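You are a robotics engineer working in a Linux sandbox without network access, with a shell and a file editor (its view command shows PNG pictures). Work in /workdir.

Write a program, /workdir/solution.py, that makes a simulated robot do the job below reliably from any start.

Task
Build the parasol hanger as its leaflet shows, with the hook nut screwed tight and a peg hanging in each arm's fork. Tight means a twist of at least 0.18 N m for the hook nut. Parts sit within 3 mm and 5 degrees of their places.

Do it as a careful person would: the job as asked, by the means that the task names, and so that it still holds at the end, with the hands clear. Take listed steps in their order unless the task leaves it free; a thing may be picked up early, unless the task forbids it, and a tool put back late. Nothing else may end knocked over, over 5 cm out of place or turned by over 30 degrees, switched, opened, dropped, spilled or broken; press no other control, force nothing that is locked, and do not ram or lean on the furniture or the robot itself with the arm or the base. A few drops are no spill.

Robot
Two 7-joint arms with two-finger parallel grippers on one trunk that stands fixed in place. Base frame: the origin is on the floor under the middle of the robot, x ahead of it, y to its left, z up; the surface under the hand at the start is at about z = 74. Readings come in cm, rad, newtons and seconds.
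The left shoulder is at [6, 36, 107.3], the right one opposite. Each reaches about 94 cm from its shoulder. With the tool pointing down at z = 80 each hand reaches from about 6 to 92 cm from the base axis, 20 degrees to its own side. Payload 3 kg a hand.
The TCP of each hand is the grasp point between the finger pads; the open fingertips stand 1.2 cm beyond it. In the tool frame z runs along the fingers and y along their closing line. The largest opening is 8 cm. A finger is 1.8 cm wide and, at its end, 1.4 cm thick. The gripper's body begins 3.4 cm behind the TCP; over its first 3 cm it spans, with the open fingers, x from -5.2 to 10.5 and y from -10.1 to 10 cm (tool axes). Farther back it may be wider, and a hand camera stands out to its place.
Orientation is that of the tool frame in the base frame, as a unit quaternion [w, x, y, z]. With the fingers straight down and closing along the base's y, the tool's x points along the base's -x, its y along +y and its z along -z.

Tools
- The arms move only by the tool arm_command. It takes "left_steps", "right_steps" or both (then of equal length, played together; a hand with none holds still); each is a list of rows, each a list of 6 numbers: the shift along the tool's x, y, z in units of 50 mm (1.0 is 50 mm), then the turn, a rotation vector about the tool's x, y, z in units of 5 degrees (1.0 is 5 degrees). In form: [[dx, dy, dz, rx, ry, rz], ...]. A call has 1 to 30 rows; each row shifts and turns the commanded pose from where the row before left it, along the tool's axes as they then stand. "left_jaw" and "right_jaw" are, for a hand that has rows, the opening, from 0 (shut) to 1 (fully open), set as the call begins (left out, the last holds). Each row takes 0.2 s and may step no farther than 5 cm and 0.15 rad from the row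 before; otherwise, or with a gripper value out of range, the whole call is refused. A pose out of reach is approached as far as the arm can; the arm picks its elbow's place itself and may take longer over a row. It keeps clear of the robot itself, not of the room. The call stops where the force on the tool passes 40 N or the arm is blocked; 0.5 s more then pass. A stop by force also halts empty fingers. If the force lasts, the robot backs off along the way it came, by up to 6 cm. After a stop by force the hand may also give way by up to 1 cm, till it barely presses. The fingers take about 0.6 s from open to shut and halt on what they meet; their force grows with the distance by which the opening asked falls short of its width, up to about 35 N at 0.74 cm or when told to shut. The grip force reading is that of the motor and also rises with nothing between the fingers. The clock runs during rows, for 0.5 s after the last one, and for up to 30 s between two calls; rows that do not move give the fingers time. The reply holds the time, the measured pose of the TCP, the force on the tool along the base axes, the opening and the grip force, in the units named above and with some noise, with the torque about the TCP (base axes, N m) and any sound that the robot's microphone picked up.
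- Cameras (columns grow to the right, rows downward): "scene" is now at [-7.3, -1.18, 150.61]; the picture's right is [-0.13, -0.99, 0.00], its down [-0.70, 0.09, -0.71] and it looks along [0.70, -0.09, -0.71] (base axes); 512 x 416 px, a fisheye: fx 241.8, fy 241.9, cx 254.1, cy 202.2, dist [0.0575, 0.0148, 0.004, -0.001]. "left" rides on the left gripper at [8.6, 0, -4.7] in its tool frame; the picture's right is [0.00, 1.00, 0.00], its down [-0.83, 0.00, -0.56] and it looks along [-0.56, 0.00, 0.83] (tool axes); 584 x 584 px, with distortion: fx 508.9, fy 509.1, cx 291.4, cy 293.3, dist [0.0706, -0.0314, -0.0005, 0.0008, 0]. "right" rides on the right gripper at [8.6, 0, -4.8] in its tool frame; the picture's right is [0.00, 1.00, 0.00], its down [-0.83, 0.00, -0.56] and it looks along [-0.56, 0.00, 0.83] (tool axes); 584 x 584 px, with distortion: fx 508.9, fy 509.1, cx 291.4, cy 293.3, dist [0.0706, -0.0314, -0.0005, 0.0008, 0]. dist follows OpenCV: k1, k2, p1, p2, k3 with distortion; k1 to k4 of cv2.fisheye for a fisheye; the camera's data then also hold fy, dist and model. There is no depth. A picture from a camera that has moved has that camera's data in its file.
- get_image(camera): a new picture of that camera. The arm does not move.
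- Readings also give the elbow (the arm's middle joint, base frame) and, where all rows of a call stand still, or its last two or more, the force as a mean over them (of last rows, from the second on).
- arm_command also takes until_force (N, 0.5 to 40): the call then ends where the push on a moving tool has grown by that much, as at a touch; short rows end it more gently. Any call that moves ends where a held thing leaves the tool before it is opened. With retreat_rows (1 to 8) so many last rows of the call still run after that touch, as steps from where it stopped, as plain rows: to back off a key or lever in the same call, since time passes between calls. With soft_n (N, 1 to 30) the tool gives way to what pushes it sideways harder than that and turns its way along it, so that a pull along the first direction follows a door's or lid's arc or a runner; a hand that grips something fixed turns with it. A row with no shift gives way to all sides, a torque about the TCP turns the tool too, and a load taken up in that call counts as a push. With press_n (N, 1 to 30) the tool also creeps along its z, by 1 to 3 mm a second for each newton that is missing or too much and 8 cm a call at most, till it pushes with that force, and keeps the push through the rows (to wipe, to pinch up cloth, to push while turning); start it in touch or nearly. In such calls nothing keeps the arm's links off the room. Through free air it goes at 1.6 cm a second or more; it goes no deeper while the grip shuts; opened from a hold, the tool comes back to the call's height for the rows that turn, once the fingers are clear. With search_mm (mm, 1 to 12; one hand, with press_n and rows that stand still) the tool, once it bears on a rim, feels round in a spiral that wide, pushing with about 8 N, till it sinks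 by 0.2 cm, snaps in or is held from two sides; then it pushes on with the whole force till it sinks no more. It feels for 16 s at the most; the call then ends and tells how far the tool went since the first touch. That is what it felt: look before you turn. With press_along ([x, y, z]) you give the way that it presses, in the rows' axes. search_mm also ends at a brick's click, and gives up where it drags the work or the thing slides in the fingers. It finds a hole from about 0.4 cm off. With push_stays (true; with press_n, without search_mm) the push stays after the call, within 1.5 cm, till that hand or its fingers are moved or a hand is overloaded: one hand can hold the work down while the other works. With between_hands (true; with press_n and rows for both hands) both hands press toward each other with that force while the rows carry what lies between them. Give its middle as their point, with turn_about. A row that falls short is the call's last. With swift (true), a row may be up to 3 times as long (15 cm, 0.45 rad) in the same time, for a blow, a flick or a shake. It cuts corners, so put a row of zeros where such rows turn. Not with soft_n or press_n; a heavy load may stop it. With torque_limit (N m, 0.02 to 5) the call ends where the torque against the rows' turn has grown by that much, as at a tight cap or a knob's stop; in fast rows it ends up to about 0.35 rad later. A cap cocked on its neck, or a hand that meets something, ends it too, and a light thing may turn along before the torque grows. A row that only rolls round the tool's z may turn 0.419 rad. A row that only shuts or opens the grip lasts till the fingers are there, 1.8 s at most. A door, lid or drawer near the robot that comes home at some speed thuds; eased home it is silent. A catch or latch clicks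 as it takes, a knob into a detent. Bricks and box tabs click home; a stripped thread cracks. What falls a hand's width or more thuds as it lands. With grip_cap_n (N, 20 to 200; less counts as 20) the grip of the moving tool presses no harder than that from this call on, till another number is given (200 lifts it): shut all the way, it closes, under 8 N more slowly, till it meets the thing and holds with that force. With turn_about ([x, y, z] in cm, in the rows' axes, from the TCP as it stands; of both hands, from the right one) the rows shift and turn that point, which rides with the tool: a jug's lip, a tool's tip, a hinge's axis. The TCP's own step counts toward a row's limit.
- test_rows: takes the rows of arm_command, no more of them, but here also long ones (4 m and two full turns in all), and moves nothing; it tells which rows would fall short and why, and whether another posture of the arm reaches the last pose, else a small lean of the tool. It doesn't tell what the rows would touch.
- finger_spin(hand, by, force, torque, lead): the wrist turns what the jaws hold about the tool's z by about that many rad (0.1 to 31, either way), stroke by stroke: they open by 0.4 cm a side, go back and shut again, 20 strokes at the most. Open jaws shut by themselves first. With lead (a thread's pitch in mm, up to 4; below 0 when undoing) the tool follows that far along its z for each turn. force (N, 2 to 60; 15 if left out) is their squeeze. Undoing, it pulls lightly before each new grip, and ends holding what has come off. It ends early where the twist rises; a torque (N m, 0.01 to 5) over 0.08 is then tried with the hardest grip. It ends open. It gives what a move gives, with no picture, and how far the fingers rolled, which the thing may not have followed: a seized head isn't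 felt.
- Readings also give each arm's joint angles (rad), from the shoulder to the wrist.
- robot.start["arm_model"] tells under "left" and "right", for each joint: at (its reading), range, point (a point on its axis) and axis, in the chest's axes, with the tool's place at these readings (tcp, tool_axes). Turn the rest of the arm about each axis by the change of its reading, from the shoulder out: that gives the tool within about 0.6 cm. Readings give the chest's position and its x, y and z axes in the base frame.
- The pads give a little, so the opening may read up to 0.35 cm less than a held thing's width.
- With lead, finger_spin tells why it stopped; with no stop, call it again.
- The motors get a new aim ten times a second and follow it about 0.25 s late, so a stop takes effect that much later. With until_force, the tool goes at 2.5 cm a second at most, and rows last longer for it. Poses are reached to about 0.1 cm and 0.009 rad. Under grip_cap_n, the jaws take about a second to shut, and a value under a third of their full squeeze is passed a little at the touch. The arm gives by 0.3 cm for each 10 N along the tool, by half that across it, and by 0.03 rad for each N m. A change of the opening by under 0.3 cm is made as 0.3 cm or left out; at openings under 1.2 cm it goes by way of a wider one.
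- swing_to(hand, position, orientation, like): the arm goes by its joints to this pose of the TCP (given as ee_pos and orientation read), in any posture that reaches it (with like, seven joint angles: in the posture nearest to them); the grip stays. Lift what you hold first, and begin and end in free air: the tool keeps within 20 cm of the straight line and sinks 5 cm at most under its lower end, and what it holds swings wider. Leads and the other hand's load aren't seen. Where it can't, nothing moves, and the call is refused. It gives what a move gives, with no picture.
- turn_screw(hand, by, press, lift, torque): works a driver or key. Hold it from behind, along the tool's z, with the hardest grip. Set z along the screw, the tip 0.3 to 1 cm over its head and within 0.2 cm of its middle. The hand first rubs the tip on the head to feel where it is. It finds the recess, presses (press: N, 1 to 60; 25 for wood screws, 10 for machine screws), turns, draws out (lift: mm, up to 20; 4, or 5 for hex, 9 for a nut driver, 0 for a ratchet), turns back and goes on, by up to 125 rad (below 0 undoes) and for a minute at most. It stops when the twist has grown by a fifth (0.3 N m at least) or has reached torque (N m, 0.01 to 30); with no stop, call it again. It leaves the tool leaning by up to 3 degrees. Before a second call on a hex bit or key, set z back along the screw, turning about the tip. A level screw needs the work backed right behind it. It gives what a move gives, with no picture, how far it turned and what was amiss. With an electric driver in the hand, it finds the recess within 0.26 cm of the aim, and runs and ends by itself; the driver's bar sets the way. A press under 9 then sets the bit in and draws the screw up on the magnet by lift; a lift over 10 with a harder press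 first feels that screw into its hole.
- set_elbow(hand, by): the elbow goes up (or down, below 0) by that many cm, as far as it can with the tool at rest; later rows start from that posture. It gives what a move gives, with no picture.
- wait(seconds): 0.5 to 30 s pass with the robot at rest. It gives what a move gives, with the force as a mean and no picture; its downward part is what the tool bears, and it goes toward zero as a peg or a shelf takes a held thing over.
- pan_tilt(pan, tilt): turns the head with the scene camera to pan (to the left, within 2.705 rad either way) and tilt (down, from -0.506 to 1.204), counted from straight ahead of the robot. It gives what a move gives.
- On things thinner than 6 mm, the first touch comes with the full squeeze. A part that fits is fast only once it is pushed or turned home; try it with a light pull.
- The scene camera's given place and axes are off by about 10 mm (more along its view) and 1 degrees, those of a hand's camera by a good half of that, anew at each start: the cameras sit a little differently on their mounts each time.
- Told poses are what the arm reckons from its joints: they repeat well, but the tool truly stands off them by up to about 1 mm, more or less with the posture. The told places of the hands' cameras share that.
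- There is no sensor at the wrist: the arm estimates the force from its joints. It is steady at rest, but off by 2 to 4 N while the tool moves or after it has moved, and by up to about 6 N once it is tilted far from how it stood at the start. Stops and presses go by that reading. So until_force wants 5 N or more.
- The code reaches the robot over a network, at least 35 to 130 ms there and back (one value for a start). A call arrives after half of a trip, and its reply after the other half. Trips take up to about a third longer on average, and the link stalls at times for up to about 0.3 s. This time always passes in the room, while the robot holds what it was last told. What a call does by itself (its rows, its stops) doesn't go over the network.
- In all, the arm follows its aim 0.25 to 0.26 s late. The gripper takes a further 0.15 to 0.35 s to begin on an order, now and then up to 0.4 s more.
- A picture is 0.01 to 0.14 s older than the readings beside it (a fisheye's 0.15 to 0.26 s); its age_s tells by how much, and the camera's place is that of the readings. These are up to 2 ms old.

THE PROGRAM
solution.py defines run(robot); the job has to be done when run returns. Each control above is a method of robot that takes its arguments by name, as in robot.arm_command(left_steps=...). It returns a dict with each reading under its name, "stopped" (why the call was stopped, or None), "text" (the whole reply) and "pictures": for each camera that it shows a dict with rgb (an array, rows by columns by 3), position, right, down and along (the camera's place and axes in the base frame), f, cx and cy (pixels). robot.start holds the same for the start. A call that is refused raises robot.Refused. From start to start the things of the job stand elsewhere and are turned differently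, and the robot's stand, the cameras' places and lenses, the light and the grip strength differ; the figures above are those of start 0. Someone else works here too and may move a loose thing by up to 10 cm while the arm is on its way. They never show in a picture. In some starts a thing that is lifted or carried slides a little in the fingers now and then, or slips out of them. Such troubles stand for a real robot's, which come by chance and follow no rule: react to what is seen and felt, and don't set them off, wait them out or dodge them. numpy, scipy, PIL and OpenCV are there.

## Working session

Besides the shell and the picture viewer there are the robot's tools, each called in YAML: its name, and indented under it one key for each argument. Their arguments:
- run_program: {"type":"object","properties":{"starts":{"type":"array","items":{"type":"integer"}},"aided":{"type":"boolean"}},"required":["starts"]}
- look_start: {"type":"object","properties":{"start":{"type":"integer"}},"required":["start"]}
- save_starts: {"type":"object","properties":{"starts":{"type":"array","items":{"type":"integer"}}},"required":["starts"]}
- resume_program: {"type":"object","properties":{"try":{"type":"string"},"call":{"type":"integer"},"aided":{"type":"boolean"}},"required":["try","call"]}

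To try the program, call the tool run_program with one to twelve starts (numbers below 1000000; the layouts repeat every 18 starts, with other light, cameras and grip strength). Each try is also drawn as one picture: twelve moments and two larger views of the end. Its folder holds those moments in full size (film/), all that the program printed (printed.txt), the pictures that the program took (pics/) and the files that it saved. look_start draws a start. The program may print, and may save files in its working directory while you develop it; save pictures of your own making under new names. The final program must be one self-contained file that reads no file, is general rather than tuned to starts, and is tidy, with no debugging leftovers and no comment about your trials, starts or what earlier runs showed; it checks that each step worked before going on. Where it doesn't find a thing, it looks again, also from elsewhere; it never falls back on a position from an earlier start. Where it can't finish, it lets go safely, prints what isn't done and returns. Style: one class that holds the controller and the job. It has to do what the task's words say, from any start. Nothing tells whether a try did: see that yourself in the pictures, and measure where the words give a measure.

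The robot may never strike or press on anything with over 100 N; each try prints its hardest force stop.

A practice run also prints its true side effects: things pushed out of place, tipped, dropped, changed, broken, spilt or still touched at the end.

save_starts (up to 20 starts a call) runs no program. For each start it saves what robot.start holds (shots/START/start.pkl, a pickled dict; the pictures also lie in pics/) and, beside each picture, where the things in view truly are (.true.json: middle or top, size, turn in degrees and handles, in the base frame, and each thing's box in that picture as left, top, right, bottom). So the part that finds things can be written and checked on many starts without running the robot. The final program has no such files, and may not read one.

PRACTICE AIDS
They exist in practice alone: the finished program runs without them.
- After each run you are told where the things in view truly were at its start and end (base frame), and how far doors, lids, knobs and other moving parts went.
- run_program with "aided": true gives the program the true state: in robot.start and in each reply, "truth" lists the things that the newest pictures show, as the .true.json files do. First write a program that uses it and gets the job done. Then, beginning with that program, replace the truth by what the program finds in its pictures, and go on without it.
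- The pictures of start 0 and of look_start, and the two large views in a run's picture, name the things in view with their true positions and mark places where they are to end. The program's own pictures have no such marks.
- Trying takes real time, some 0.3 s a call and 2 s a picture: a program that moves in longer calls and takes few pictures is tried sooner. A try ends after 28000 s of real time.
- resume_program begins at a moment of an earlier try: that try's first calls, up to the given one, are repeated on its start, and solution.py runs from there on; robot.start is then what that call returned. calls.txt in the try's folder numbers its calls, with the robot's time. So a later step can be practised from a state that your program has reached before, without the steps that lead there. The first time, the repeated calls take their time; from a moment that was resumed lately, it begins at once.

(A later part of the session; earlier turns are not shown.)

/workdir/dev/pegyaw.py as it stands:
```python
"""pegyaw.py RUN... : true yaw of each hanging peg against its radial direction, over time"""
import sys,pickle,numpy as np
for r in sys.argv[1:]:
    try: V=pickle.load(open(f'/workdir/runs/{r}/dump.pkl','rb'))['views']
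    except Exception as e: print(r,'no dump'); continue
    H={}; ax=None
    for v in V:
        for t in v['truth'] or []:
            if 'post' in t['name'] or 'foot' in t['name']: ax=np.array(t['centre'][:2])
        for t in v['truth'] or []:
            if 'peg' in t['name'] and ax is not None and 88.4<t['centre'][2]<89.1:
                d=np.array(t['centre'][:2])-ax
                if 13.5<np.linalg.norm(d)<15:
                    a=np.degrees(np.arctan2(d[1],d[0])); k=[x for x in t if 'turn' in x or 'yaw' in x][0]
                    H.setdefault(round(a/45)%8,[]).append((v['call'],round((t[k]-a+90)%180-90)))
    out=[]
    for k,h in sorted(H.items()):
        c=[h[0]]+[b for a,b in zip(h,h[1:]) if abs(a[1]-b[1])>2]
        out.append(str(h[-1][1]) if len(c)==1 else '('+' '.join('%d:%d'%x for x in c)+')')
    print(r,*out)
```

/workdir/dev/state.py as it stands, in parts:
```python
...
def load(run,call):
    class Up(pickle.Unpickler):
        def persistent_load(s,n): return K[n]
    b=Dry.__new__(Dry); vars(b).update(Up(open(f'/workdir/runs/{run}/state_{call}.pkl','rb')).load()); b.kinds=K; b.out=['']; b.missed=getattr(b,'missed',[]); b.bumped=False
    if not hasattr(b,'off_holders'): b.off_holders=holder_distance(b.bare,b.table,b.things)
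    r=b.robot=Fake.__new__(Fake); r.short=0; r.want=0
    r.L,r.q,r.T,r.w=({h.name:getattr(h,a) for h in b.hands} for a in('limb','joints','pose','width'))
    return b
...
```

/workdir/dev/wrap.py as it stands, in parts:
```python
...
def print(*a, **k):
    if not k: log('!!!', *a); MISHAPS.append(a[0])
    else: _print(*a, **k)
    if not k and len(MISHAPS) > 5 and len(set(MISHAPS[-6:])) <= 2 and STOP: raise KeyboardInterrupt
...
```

View /workdir/v/a.png

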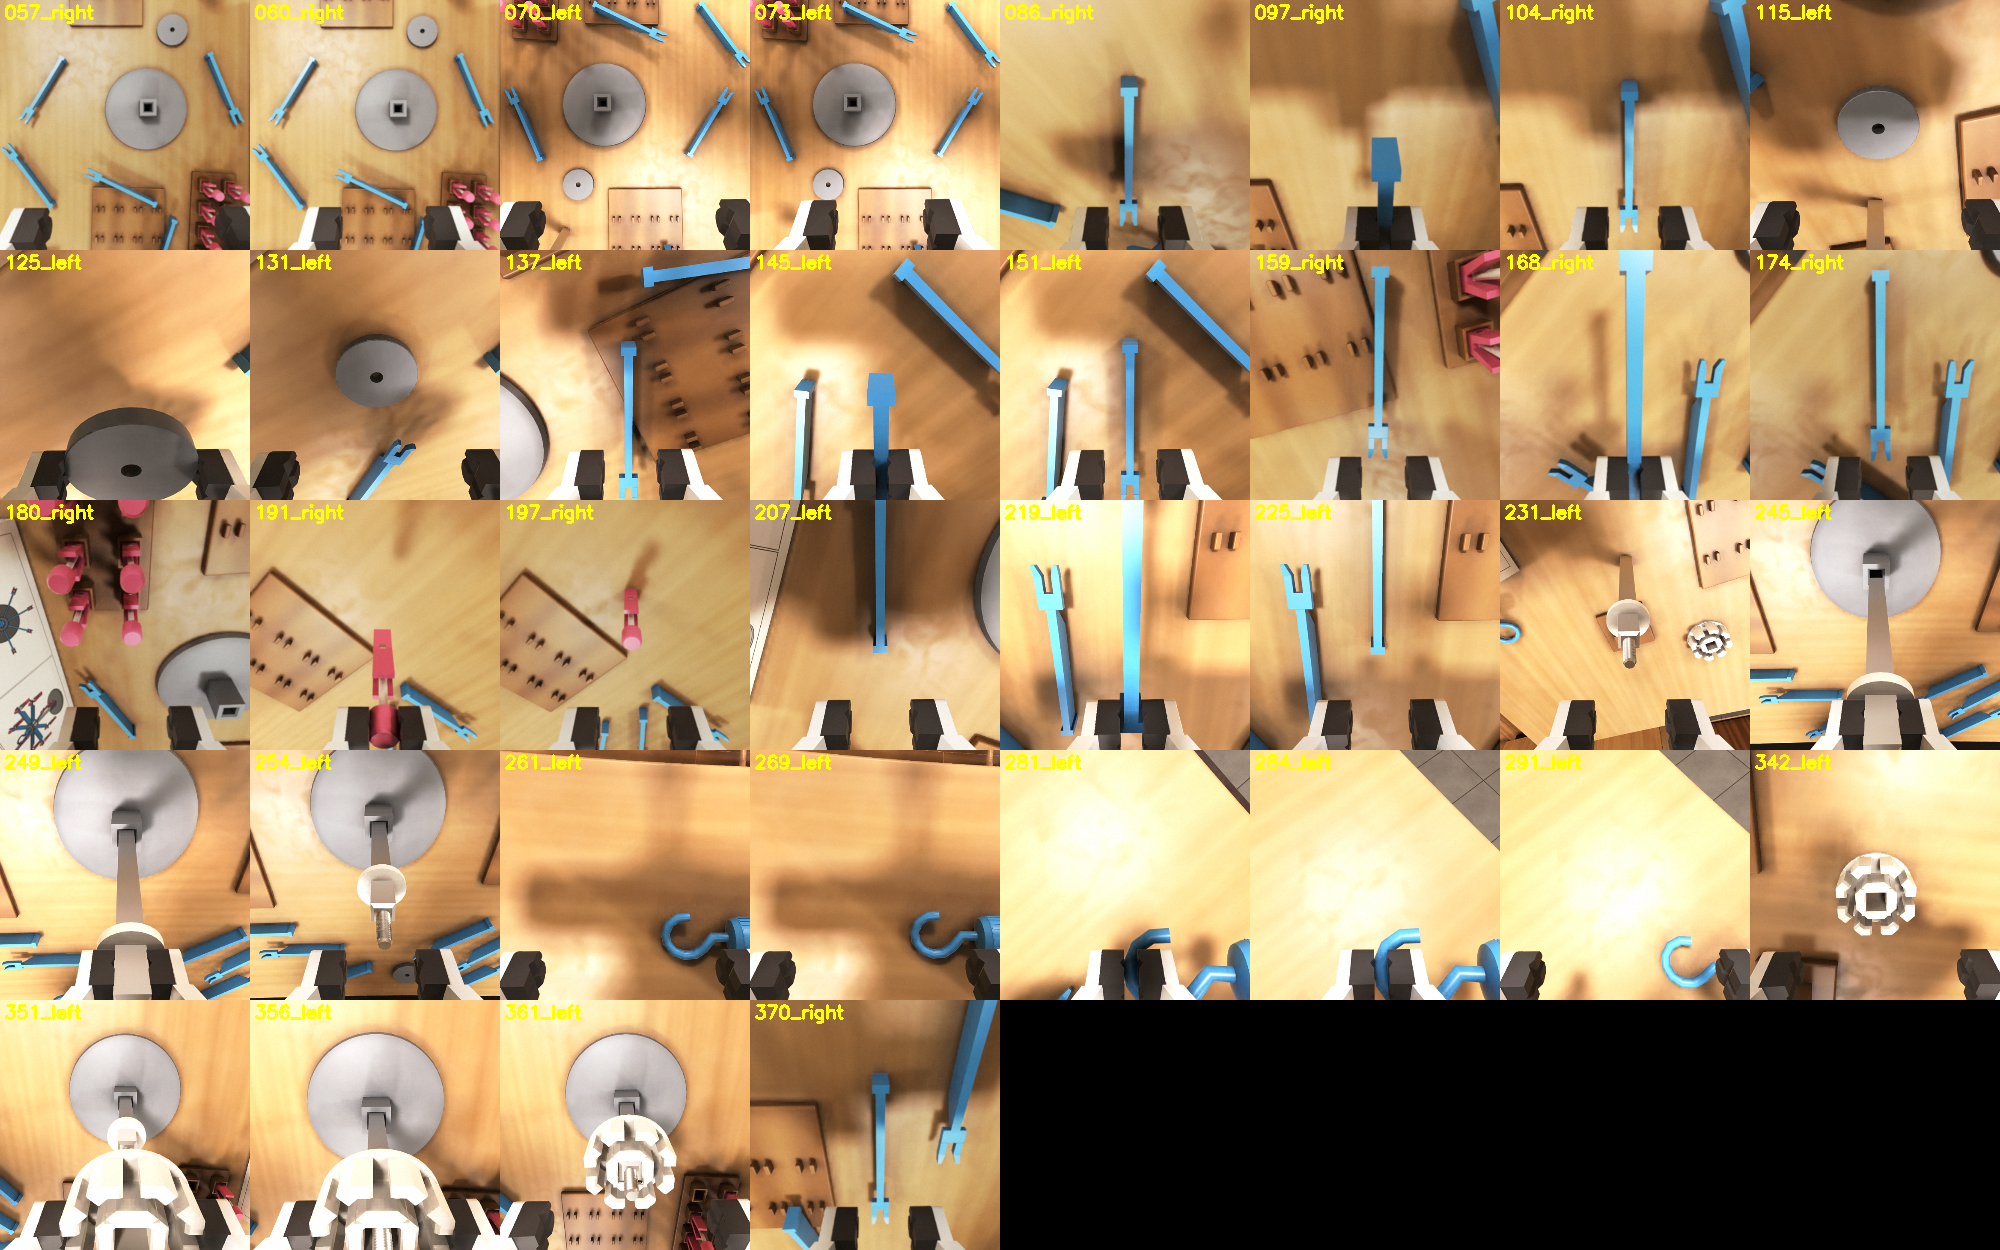

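```bash
cd /workdir && for r in runs/024_start39 runs/024_start42 runs/024_start44 runs/025_start56 runs/025_start59 runs/025_start63 runs/025_start67 runs/025_start68 runs/029_start81 runs/029_start92 runs/029_start93 runs/029_start97 runs/030_start120; do echo == $r; grep -B4 "> settle" $r/log.txt | grep -E "measure|misplacement|settle" | cut -c1-200; done; awk '$1>=395 && $1<=440' runs/033_start214/calls.txt | awk '{printf "%s:%s:%s  ", $1,$2,substr($4,1,3)} END {print ""}'
```

```text
== runs/024_start39
 = measure peg[71.37 10.52 85.40|0.3 1.0 -91.3] -> fit[71.43 10.39 85.26|0.3 0.1 -73.4] sup 0.72 n208 sd [0.01 0.03 0.08 0.25 0.13 0.97] 0.2s
 = misplacement peg[71.43 10.39 85.26|0.3 0.1 -73.4] -> 0.07 -0.13 18.0 0.0s
> settle peg[71.43 10.39 85.26|0.3 0.1 -73.4]
== runs/024_start42
 = measure arm[59.69 -3.99 89.41|-2.4 0.0 -179.7] -> fit[59.76 -4.20 89.51|2.8 2.3 -179.8] sup 0.69 n317 sd [0.07 0.01 0.07 0.36 0.37 0.06] 0.3s
 = misplacement arm[59.76 -4.20 89.51|2.8 2.3 -179.8] -> 0.21 0.10 5.8 0.0s
> settle arm[59.76 -4.20 89.51|2.8 2.3 -179.8]
== runs/024_start44
 = measure peg[66.35 15.52 85.19|-0.7 -0.4 88.0] -> fit[66.23 15.76 85.06|-0.3 -1.6 106.9] sup 0.56 n215 sd [0.01 0.03 0.08 0.3  0.18 1.44] 0.2s
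 = misplacement peg[66.23 15.76 85.06|-0.3 -1.6 106.9] -> 0.12 -0.13 18.9 0.0s
> settle peg[66.23 15.76 85.06|-0.3 -1.6 106.9]
== runs/025_start56
 = measure peg[71.74 10.64 85.27|-1.1 -0.3 42.2] -> fit[71.84 10.80 85.13|-0.9 -1.3 62.8] sup 0.54 n209 sd [0.02 0.03 0.09 0.28 0.26 1.46] 0.3s
 = misplacement peg[71.84 10.80 85.13|-0.9 -1.3 62.8] -> 0.07 -0.14 20.7 0.0s
> settle peg[71.84 10.80 85.13|-0.9 -1.3 62.8]
 = measure peg[71.84 10.80 85.13|-0.9 -1.3 62.8] -> fit[71.73 10.63 85.05|-1.3 0.3 74.0] sup 0.63 n152 sd [0.03 0.04 0.08 0.24 0.26 1.47] 0.6s
> settle peg[71.73 10.63 85.05|-1.3 0.3 74.0]
== runs/025_start59
 = measure nut[61.04 -3.97 92.19|0.0 -0.1 124.6] -> fit[61.05 -4.13 92.44|1.8 0.0 136.7] sup 0.45 n184 sd [0.07 0.1  0.21 0.49 0.45 1.97] 0.2s
> settle nut[61.04 -3.97 92.19|0.0 -0.1 124.6]
== runs/025_start63
 = measure arm[65.24 6.68 89.48|-0.3 -2.7 135.3] -> fit[65.61 6.29 89.46|-0.5 -1.9 135.2] sup 0.70 n317 sd [0.06 0.06 0.09 0.41 0.55 0.07] 0.2s
 = misplacement arm[65.61 6.29 89.46|-0.5 -1.9 135.2] -> 0.54 -0.02 0.8 0.0s
> settle arm[65.61 6.29 89.46|-0.5 -1.9 135.2]
 = measure peg[80.49 5.88 85.19|-0.3 0.8 179.1] -> fit[80.38 5.91 85.03|0.1 0.3 -170.8] sup 0.64 n194 sd [0.03 0.01 0.09 0.15 0.26 1.18] 0.3s
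 = misplacement peg[80.38 5.91 85.03|0.1 0.3 -170.8] -> 0.09 -0.15 10.1 0.0s
> settle peg[80.38 5.91 85.03|0.1 0.3 -170.8]
== runs/025_start67
 = measure arm[70.79 -7.36 89.37|0.3 0.5 91.6] -> fit[70.79 -7.86 89.22|0.2 0.3 91.7] sup 0.73 n373 sd [0.02 0.05 0.08 0.7  1.63 0.06] 0.2s
 = misplacement arm[70.79 -7.86 89.22|0.2 0.3 91.7] -> 0.50 -0.15 0.2 0.0s
> settle arm[70.79 -7.86 89.22|0.2 0.3 91.7]
 = measure nut[70.91 -9.01 92.24|0.3 -0.8 -6.7] -> fit[70.86 -8.94 92.87|0.3 -1.7 -17.8] sup 0.55 n381 sd [0.03 0.01 0.05 0.14 0.25 0.42] 0.5s
 = misplacement nut[70.86 -8.94 92.87|0.3 -1.7 -17.8] -> 0.09 0.64 11.2 0.0s
> settle nut[70.86 -8.94 92.87|0.3 -1.7 -17.8]
== runs/025_start68
 = measure arm[59.63 -4.02 89.48|2.2 -0.9 -179.8] -> fit[60.18 -4.01 89.49|1.5 0.1 -179.6] sup 0.77 n322 sd [0.08 0.   0.09 0.33 0.54 0.06] 0.2s
 = misplacement arm[60.18 -4.01 89.49|1.5 0.1 -179.6] -> 0.55 0.00 1.2 0.0s
> settle arm[60.18 -4.01 89.49|1.5 0.1 -179.6]
== runs/029_start81
 = measure nut[66.06 5.94 92.26|-0.1 0.3 176.1] -> fit[65.95 6.03 92.91|-0.1 1.5 167.2] sup 0.59 n268 sd [0.03 0.01 0.05 0.15 0.29 0.38] 0.6s
 = misplacement nut[65.95 6.03 92.91|-0.1 1.5 167.2] -> 0.14 0.65 9.0 0.0s
> settle nut[65.95 6.03 92.91|-0.1 1.5 167.2]
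== runs/029_start92
 = measure nut[60.64 0.52 92.28|0.6 -0.3 9.1] -> fit[60.91 1.07 92.92|0.2 -0.7 0.7] sup 0.63 n300 sd [0.03 0.01 0.05 0.13 0.31 0.37] 0.6s
 = misplacement nut[60.91 1.07 92.92|0.2 -0.7 0.7] -> 0.61 0.63 8.4 0.0s
> settle nut[60.91 1.07 92.92|0.2 -0.7 0.7]
== runs/029_start93
> settle nut[70.73 -4.45 92.23|1.2 0.0 -14.7]
== runs/029_start97
 = measure peg[66.20 15.42 85.12|-0.2 0.2 -90.3] -> fit[66.28 15.63 84.96|0.9 1.1 -71.7] sup 0.62 n195 sd [0.01 0.04 0.1  0.29 0.16 1.21] 0.3s
 = misplacement peg[66.28 15.63 84.96|0.9 1.1 -71.7] -> 0.10 -0.16 18.6 0.0s
> settle peg[66.28 15.63 84.96|0.9 1.1 -71.7]
== runs/030_start120
 = measure arm[60.12 -7.97 89.43|-0.1 -0.3 133.1] -> fit[60.00 -8.12 89.52|5.8 0.9 133.1] sup 0.72 n324 sd [0.05 0.04 0.07 0.45 0.34 0.09] 0.3s
 = misplacement arm[60.00 -8.12 89.52|5.8 0.9 133.1] -> 0.19 0.09 6.0 0.0s
> settle arm[60.00 -8.12 89.52|5.8 0.9 133.1]
 = measure arm[60.10 -7.92 89.47|0.1 -0.4 132.9] -> fit[60.40 -8.43 89.47|3.5 0.5 132.9] sup 0.65 n249 sd [0.06 0.06 0.14 1.24 1.13 0.16] 0.2s
 = misplacement arm[60.40 -8.43 89.47|3.5 0.5 132.9] -> 0.60 -0.00 3.6 0.0s
> settle arm[60.40 -8.43 89.47|3.5 0.5 132.9]
395:852.0:swi  396:853.6:swi  397:855.4:swi  398:857.1:swi  399:858.7:swi  400:860.4:swi  401:862.1:swi  402:864.5:arm  403:865.5:wai  404:865.6:get  405:870.4:swi  406:871.9:swi  407:872.9:wai  408:873.0:get  409:877.3:arm  410:879.3:arm  411:880.5:arm  412:881.6:arm  413:882.7:wai  414:882.7:get  415:884.2:wai  416:885.5:arm  417:887.1:arm  418:888.8:swi  419:890.4:swi  420:892.0:swi  421:893.0:wai  422:893.1:get  423:896.1:swi  424:899.0:swi  425:900.0:wai  426:900.1:get  427:902.9:swi  428:903.9:wai  429:904.0:get  430:906.8:swi  431:908.7:swi  432:909.7:wai  433:909.8:get  434:912.5:swi  435:913.6:wai  436:913.6:get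  437:916.2:swi  438:918.0:swi  439:919.8:swi  440:921.5:swi  
```

```bash
cd /workdir && cat > /tmp/a.py <<'EOF'
import glob,os,cv2,numpy as np,json,sys
ims=[]
for n in (417,426,445,449,455,464,468,471,475,478,510,523):
    f=glob.glob(f'/workdir/runs/033_start214/pics/{n}_*.png')[0]; j=json.load(open(f[:-4]+'.json')); print(n,np.round(j['position'],1),np.round(j['along'],2))
    im=cv2.resize(cv2.imread(f),(480,480)); cv2.putText(im,os.path.basename(f)[:-4],(4,18),0,0.6,(0,255,255),2); ims.append(im)
cv2.imwrite('/workdir/v/a.png',np.vstack([np.hstack(ims[i:i+4]) for i in range(0,len(ims),4)]))
EOF
python /tmp/a.py
```

```text
417 [ 66.5   2.2 100.9] [-0.02  0.59 -0.81]
426 [ 49.9 -21.3  88.1] [-0.4   0.37 -0.84]
445 [38.9 10.1 87.7] [ 0.    0.56 -0.83]
449 [39.1 12.  89. ] [-0.01  0.33 -0.94]
455 [39.  12.2 88.8] [-0.    0.47 -0.88]
464 [ 46.   45.3 125.5] [ 0. -0. -1.]
468 [ 81.9  44.8 125.5] [ 0.    0.01 -1.  ]
471 [ 81.9  16.9 125.5] [ 0.  0. -1.]
475 [ 63.2  17.  125.6] [-0.  0. -1.]
478 [ 46.   17.4 125.5] [ 0.   -0.01 -1.  ]
510 [ 53.5 -22.2  88. ] [-0.55 -0.04 -0.83]
523 [64.   3.9 99.5] [ 0.39  0.41 -0.83]
```

View /workdir/v/a.png

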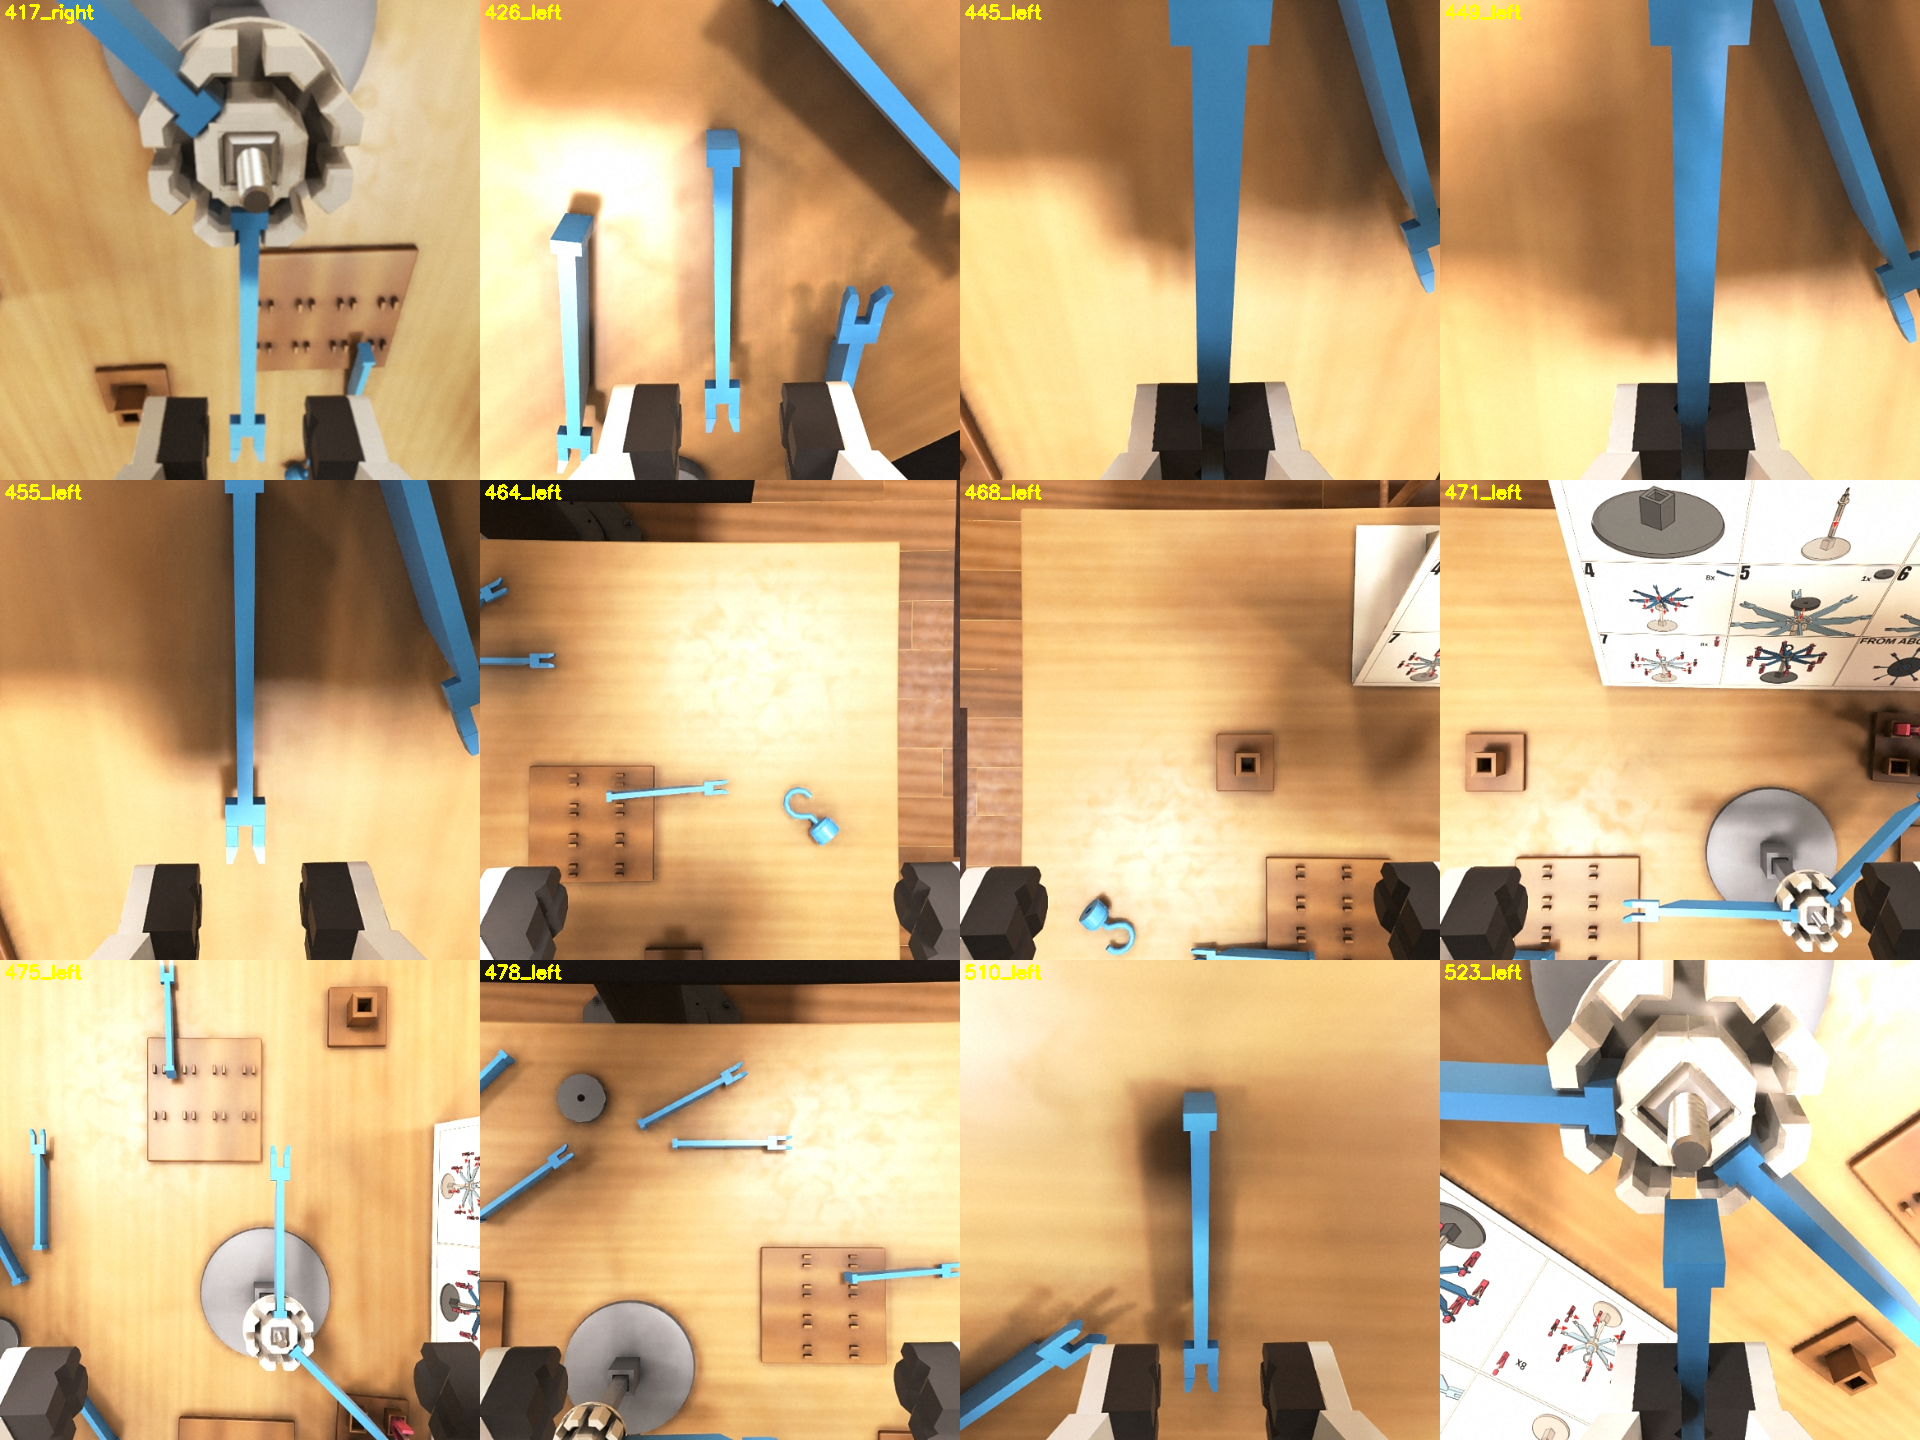

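```bash
cd /workdir && python dev/pegyaw.py $(cd runs; ls -d 024_* 025_* 026_* 029_* 030_*); for r in 024_start39 024_start44 025_start56 025_start63 029_start97; do echo == $r; grep -B32 -A40 -m1 "> settle peg" runs/$r/log.txt | grep -E "measure|misplacement|settle|pic" | cut -c1-190; done
```

```text
024_start38
024_start39 -1 0 (848:19 866:2) 0 1 1 -1 -1
024_start40 0 0 1 -1 0 0 0
024_start42 0 0 0 1 0 0 -2
024_start43 -1 1 0 0 0 -1
024_start44 -1 -2 (614:28 632:1) -1 1 0
024_start46 1 1 1 1 0 0
024_start48 -1 -1 0 1 2 0 1 2
025_start55
025_start56 0 (1070:34 1093:-1) 0 0 1 0 0 -1
025_start59 1 1 0 0 -1 -1
025_start63 (929:11 943:1) 0 0 1 0 0 0 -1
025_start65 0 0 0 -1 0 -1 0
025_start67 2 -1 1 0 0 1 1 0
025_start68 0 1 -2 0 0 -1
025_start69 0 -1 -1 -1 0 -1
026_start70 1 0 -1 0 -1 0 1
026_start73 -1 0 1 0 0
026_start74
026_start77 0 0 0 0 0 -1
026_start85 0 0 1 0 0 -1
026_start87 -1 0 0 1 -1 -1 -2
026_start88 0 0 -1 0 1 1 0 0
026_start91 -4 1 0 0 -1 0
029_start106
029_start72 0 1 -1 0 1 1
029_start81 -1 0 -1 0 -1 -1 0 0
029_start82 1 -1 0 1 0 0 -1 (780:-1 843:21)
029_start84 0 0 0 -1 -1 -1 0
029_start92 1 0 0 -1 0 1 1 1
029_start93 0 0 0 0 -1 -1 1 0
029_start97 1 (924:19 942:4) (864:1 942:-6) 1 1 1
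030_start112 0 0 0 0 0 0 1 -1
030_start114 -1 -1 0 1 0 0 -1
030_start116 0 -1 0 1 0 0 0
030_start119 0 -1 0 0 2 0 2
030_start120 0 -2 0 -1 -1 0 0
030_start122 0 1 1 0 -1 1 -1 0
030_start124 0 -1 -2 -2 0 0 -1 0
030_start125 1 -1 0 0 0 0
== 024_start39
   #837 pic right
 = measure_load peg[70.71 10.27 92.33|0.3 -0.7 -89.6] -> fit[70.92 10.57 92.27|0.7 1.1 -87.2] sup 0.44 n275 sd [0.08 0.01 0.05 0.25 0.38 0.83] 1.7s
 = measure arm[70.89 -2.46 89.42|-0.4 0.8 90.5] -> fit[71.16 -2.41 89.54|0.1 -0.5 89.5] sup 0.83 n73 sd [0.05 0.06 0.14 1.09 1.02 0.4 ] 0.2s
   #842 pic right
 = measure_load peg[71.26 10.37 85.97|0.0 0.6 -90.6] -> fit[71.42 10.31 86.00|0.0 0.1 -89.7] sup 0.51 n219 sd [0.07 0.01 0.04 0.26 0.34 0.93] 1.2s
 = measure arm[71.16 -2.41 89.54|0.1 -0.5 89.5] -> fit[71.09 -2.36 89.48|-0.2 -0.9 88.8] sup 0.80 n130 sd [0.04 0.03 0.07 0.62 0.61 0.33] 0.2s
 = misplacement peg[71.42 10.31 86.00|0.0 0.1 -89.7] -> 0.08 0.66 1.7 0.0s
 = misplacement peg[71.37 10.38 85.98|0.1 1.1 -91.2] -> 0.07 0.65 0.2 0.0s
   #848 pic right
 = measure arm[71.09 -2.36 89.48|-0.2 -0.9 88.8] -> fit[71.06 -2.28 89.52|-0.3 -1.0 88.7] sup 0.82 n199 sd [0.01 0.05 0.07 0.75 0.84 0.1 ] 0.2s
 = measure peg[71.37 10.52 85.40|0.3 1.0 -91.3] -> fit[71.43 10.39 85.26|0.3 0.1 -73.4] sup 0.72 n208 sd [0.01 0.03 0.08 0.25 0.13 0.97] 0.2s
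 = misplacement peg[71.43 10.39 85.26|0.3 0.1 -73.4] -> 0.07 -0.13 18.0 0.0s
> settle peg[71.43 10.39 85.26|0.3 0.1 -73.4]
   #857 pic left
 = measure peg[71.43 10.39 85.26|0.3 0.1 -73.4] -> fit[71.19 10.38 85.09|0.2 -0.1 -73.3] sup 0.64 n197 sd [0.02 0.05 0.09 0.31 0.21 0.96] 1.0s
 = misplacement peg[71.34 10.59 85.98|0.5 1.1 -91.1] -> 0.08 0.59 0.3 0.0s
   #866 pic left
 = measure arm[71.06 -2.28 89.52|-0.3 -1.0 88.7] -> fit[70.78 -2.16 89.35|-0.4 -0.8 88.7] sup 0.72 n224 sd [0.01 0.07 0.08 0.75 0.83 0.07] 0.4s
 = measure peg[71.10 10.61 85.17|0.4 0.8 -91.3] -> fit[71.12 10.48 85.09|0.6 -0.3 -88.7] sup 0.73 n211 sd [0.01 0.04 0.07 0.29 0.18 0.92] 0.3s
 = misplacement peg[71.12 10.48 85.09|0.6 -0.3 -88.7] -> 0.03 -0.09 2.8 0.0s
   #875 pic right
== 024_start44
   #603 pic right
 = measure_load peg[66.01 15.39 92.51|0.8 0.5 89.8] -> fit[65.99 15.48 92.50|0.3 0.0 88.0] sup 0.41 n290 sd [0.05 0.01 0.03 0.27 0.36 0.86] 1.9s
 = measure arm[65.98 2.62 89.49|0.9 0.6 90.0] -> fit[65.79 2.64 89.52|0.7 -0.2 87.5] sup 0.77 n85 sd [0.05 0.06 0.11 1.01 0.99 0.36] 0.2s
   #608 pic right
 = measure_load peg[66.36 15.50 85.86|0.6 -0.4 87.5] -> fit[66.22 15.41 85.89|0.6 0.6 86.7] sup 0.50 n243 sd [0.04 0.01 0.03 0.29 0.32 0.86] 2.3s
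 = measure arm[65.79 2.64 89.52|0.7 -0.2 87.5] -> fit[65.82 2.66 89.47|0.1 -0.4 87.8] sup 0.71 n129 sd [0.04 0.03 0.07 0.61 0.58 0.36] 0.3s
 = misplacement peg[66.22 15.41 85.89|0.6 0.6 86.7] -> 0.11 0.67 1.6 0.0s
 = misplacement peg[66.24 15.51 85.89|0.4 -0.4 87.7] -> 0.11 0.67 0.3 0.0s
   #614 pic right
 = measure arm[65.82 2.66 89.47|0.1 -0.4 87.8] -> fit[65.86 2.77 89.45|-0.7 -0.4 88.0] sup 0.78 n203 sd [0.01 0.05 0.07 0.76 0.41 0.11] 0.2s
 = measure peg[66.35 15.52 85.19|-0.7 -0.4 88.0] -> fit[66.23 15.76 85.06|-0.3 -1.6 106.9] sup 0.56 n215 sd [0.01 0.03 0.08 0.3  0.18 1.44] 0.2s
 = misplacement peg[66.23 15.76 85.06|-0.3 -1.6 106.9] -> 0.12 -0.13 18.9 0.0s
> settle peg[66.23 15.76 85.06|-0.3 -1.6 106.9]
   #623 pic left
 = measure peg[66.23 15.76 85.06|-0.3 -1.6 106.9] -> fit[66.27 15.64 85.07|-0.0 -1.2 115.4] sup 0.72 n215 sd [0.01 0.04 0.08 0.28 0.15 0.74] 1.0s
 = misplacement peg[66.33 15.52 85.76|-0.6 -0.5 88.1] -> 0.02 0.58 0.1 0.0s
   #632 pic left
 = measure arm[65.86 2.77 89.45|-0.7 -0.4 88.0] -> fit[65.96 2.71 89.45|-0.6 -0.4 88.3] sup 0.73 n230 sd [0.01 0.06 0.07 0.69 0.83 0.07] 0.3s
 = measure peg[66.39 15.46 85.20|-0.6 -0.4 88.3] -> fit[66.30 15.55 85.16|-0.1 -0.6 89.2] sup 0.74 n223 sd [0.01 0.03 0.06 0.26 0.18 0.86] 0.3s
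 = misplacement peg[66.30 15.55 85.16|-0.1 -0.6 89.2] -> 0.07 -0.04 1.0 0.0s
   #641 pic right
== 025_start56
 = measure arm[61.99 2.03 89.39|-0.4 0.4 44.0] -> fit[62.29 2.03 89.50|-0.3 -0.1 41.4] sup 0.76 n116 sd [0.04 0.04 0.11 0.86 0.94 0.13] 0.3s
   #1059 pic right
 = measure_load peg[71.82 10.37 92.69|-0.3 -0.1 41.6] -> fit[71.98 10.48 92.71|-0.4 -0.4 41.8] sup 0.40 n305 sd [0.04 0.01 0.03 0.33 0.32 0.98] 1.7s
 = measure arm[62.29 2.03 89.50|-0.3 -0.1 41.4] -> fit[62.28 2.03 89.62|-0.5 -0.0 41.4] sup 0.74 n102 sd [0.04 0.04 0.14 0.91 0.91 0.09] 0.2s
   #1064 pic right
 = measure_load peg[71.81 10.47 85.94|-0.5 0.2 41.3] -> fit[71.94 10.55 85.95|-0.7 0.3 40.4] sup 0.45 n266 sd [0.04 0.01 0.02 0.33 0.31 1.  ] 2.3s
 = measure arm[62.28 2.03 89.62|-0.5 -0.0 41.4] -> fit[62.33 2.07 89.56|-1.0 -0.1 41.7] sup 0.76 n139 sd [0.03 0.03 0.07 0.58 0.56 0.17] 0.3s
 = misplacement peg[71.94 10.55 85.95|-0.7 0.3 40.4] -> 0.14 0.72 1.4 0.0s
 = misplacement peg[71.78 10.55 85.95|-1.0 0.3 41.4] -> 0.12 0.72 0.4 0.0s
   #1070 pic right
 = measure arm[62.33 2.07 89.56|-1.0 -0.1 41.7] -> fit[62.24 2.14 89.54|-1.1 -0.3 42.2] sup 0.80 n205 sd [0.04 0.04 0.07 0.6  0.63 0.11] 0.3s
 = measure peg[71.74 10.64 85.27|-1.1 -0.3 42.2] -> fit[71.84 10.80 85.13|-0.9 -1.3 62.8] sup 0.54 n209 sd [0.02 0.03 0.09 0.28 0.26 1.46] 0.3s
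 = misplacement peg[71.84 10.80 85.13|-0.9 -1.3 62.8] -> 0.07 -0.14 20.7 0.0s
> settle peg[71.84 10.80 85.13|-0.9 -1.3 62.8]
   #1079 pic left
 = measure peg[71.84 10.80 85.13|-0.9 -1.3 62.8] -> fit[71.73 10.63 85.05|-1.3 0.3 74.0] sup 0.63 n152 sd [0.03 0.04 0.08 0.24 0.26 1.47] 0.6s
> settle peg[71.73 10.63 85.05|-1.3 0.3 74.0]
   #1084 pic left
 = measure peg[71.73 10.63 85.05|-1.3 0.3 74.0] -> fit[71.67 10.74 85.04|-1.4 -0.7 76.6] sup 0.61 n188 sd [0.03 0.03 0.12 0.21 0.24 1.04] 0.9s
 = misplacement peg[71.66 10.57 85.97|-1.4 -0.2 42.4] -> 0.09 0.70 0.4 0.0s
   #1093 pic left
 = measure arm[62.24 2.14 89.54|-1.1 -0.3 42.2] -> fit[61.98 2.15 89.49|-0.6 -0.2 42.2] sup 0.77 n226 sd [0.03 0.03 0.07 0.64 0.61 0.23] 0.3s
 = measure peg[71.44 10.68 85.19|-0.6 -0.2 42.2] -> fit[71.76 10.82 85.10|-1.5 -2.1 42.5] sup 0.71 n244 sd [0.03 0.01 0.09 0.15 0.29 0.79] 0.3s
 = misplacement peg[71.76 10.82 85.10|-1.5 -2.1 42.5] -> 0.14 -0.09 2.2 0.0s
== 025_start63
   #918 pic left
 = measure_load peg[80.24 5.74 92.37|-0.3 0.0 179.4] -> fit[80.31 5.84 92.31|-0.3 0.2 -178.0] sup 0.47 n294 sd [0.04 0.01 0.03 0.28 0.28 0.8 ] 1.4s
 = measure arm[67.56 5.90 89.25|0.3 0.0 -0.7] -> fit[67.59 6.04 89.41|0.3 -0.5 -1.1] sup 0.60 n98 sd [0.05 0.01 0.14 0.84 1.14 0.11] 0.2s
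   #923 pic left
 = measure_load peg[80.34 5.83 85.79|-0.5 0.4 179.0] -> fit[80.49 6.00 85.82|-1.0 1.1 -178.4] sup 0.53 n253 sd [0.04 0.01 0.02 0.26 0.25 0.99] 2.2s
 = measure arm[67.59 6.04 89.41|0.3 -0.5 -1.1] -> fit[67.67 6.04 89.36|0.2 -0.8 -1.0] sup 0.75 n136 sd [0.03 0.02 0.07 0.65 0.64 0.18] 0.3s
 = misplacement peg[80.49 6.00 85.82|-1.0 1.1 -178.4] -> 0.07 0.63 2.8 0.0s
 = misplacement peg[80.37 5.86 85.88|-0.2 0.6 179.3] -> 0.06 0.69 0.3 0.0s
   #929 pic left
 = measure arm[67.67 6.04 89.36|0.2 -0.8 -1.0] -> fit[67.72 6.05 89.36|0.3 -0.8 -0.9] sup 0.74 n208 sd [0.05 0.02 0.07 0.87 0.79 0.1 ] 0.3s
 = measure peg[80.49 5.88 85.19|-0.3 0.8 179.1] -> fit[80.38 5.91 85.03|0.1 0.3 -170.8] sup 0.64 n194 sd [0.03 0.01 0.09 0.15 0.26 1.18] 0.3s
 = misplacement peg[80.38 5.91 85.03|0.1 0.3 -170.8] -> 0.09 -0.15 10.1 0.0s
> settle peg[80.38 5.91 85.03|0.1 0.3 -170.8]
   #934 pic left
 = measure peg[80.38 5.91 85.03|0.1 0.3 -170.8] -> fit[80.36 5.90 85.00|-0.1 0.4 -170.7] sup 0.65 n157 sd [0.04 0.02 0.11 0.21 0.27 1.3 ] 0.9s
 = misplacement peg[80.48 5.82 85.83|-0.4 1.0 179.2] -> 0.08 0.64 0.3 0.0s
   #943 pic left
 = measure arm[67.72 6.05 89.36|0.3 -0.8 -0.9] -> fit[67.72 6.07 89.36|0.4 -0.8 -0.7] sup 0.77 n199 sd [0.05 0.01 0.07 0.4  0.79 0.1 ] 0.3s
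 = measure peg[80.50 5.94 85.19|-0.4 0.8 179.3] -> fit[80.62 5.81 85.04|0.4 1.3 -179.9] sup 0.66 n183 sd [0.03 0.01 0.09 0.21 0.27 1.18] 0.3s
 = misplacement peg[80.62 5.81 85.04|0.4 1.3 -179.9] -> 0.08 -0.15 1.2 0.0s
   #948 pic left
   #952 pic left
   #958 pic right
== 029_start97
   #913 pic right
 = measure_load peg[65.63 15.29 92.64|-0.4 0.9 -88.5] -> fit[65.82 15.35 92.57|-0.6 2.6 -89.6] sup 0.41 n273 sd [0.05 0.01 0.03 0.3  0.33 0.94] 2.4s
 = measure arm[65.91 2.54 89.40|0.4 -0.6 91.5] -> fit[66.17 2.60 89.46|-0.1 -0.1 90.1] sup 0.74 n105 sd [0.01 0.06 0.13 1.15 0.63 0.08] 0.2s
   #918 pic right
 = measure_load peg[66.05 15.39 85.73|-0.1 -0.1 -90.2] -> fit[66.23 15.25 85.67|0.0 -0.6 -90.6] sup 0.47 n234 sd [0.05 0.01 0.03 0.3  0.33 1.04] 2.0s
 = measure arm[66.17 2.60 89.46|-0.1 -0.1 90.1] -> fit[66.14 2.63 89.43|0.1 -0.2 89.9] sup 0.59 n133 sd [0.02 0.04 0.08 0.67 0.72 0.12] 0.2s
 = misplacement peg[66.23 15.25 85.67|0.0 -0.6 -90.6] -> 0.06 0.54 1.0 0.0s
 = misplacement peg[66.13 15.45 85.75|-0.3 0.3 -90.1] -> 0.08 0.62 0.2 0.0s
   #924 pic right
 = measure arm[66.14 2.63 89.43|0.1 -0.2 89.9] -> fit[66.14 2.68 89.43|0.2 -0.2 89.7] sup 0.67 n208 sd [0.02 0.06 0.08 0.82 0.9  0.1 ] 0.3s
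 = measure peg[66.20 15.42 85.12|-0.2 0.2 -90.3] -> fit[66.28 15.63 84.96|0.9 1.1 -71.7] sup 0.62 n195 sd [0.01 0.04 0.1  0.29 0.16 1.21] 0.3s
 = misplacement peg[66.28 15.63 84.96|0.9 1.1 -71.7] -> 0.10 -0.16 18.6 0.0s
> settle peg[66.28 15.63 84.96|0.9 1.1 -71.7]
   #933 pic left
 = measure peg[66.28 15.63 84.96|0.9 1.1 -71.7] -> fit[66.02 15.76 84.97|1.3 1.0 -70.5] sup 0.72 n211 sd [0.02 0.04 0.09 0.29 0.2  0.9 ] 1.2s
 = misplacement peg[66.23 15.47 85.78|-0.1 0.2 -90.2] -> 0.05 0.66 0.2 0.0s
   #942 pic left
 = measure arm[66.14 2.68 89.43|0.2 -0.2 89.7] -> fit[65.71 2.80 89.42|-0.0 -0.1 88.4] sup 0.70 n226 sd [0.01 0.07 0.07 0.72 0.84 0.07] 0.3s
 = measure peg[66.06 15.53 85.10|0.0 0.1 -91.6] -> fit[66.22 15.48 85.05|0.9 -0.1 -86.8] sup 0.75 n221 sd [0.01 0.04 0.07 0.28 0.14 0.82] 0.2s
 = misplacement peg[66.22 15.48 85.05|0.9 -0.1 -86.8] -> 0.07 -0.05 4.8 0.0s
   #951 pic right
```

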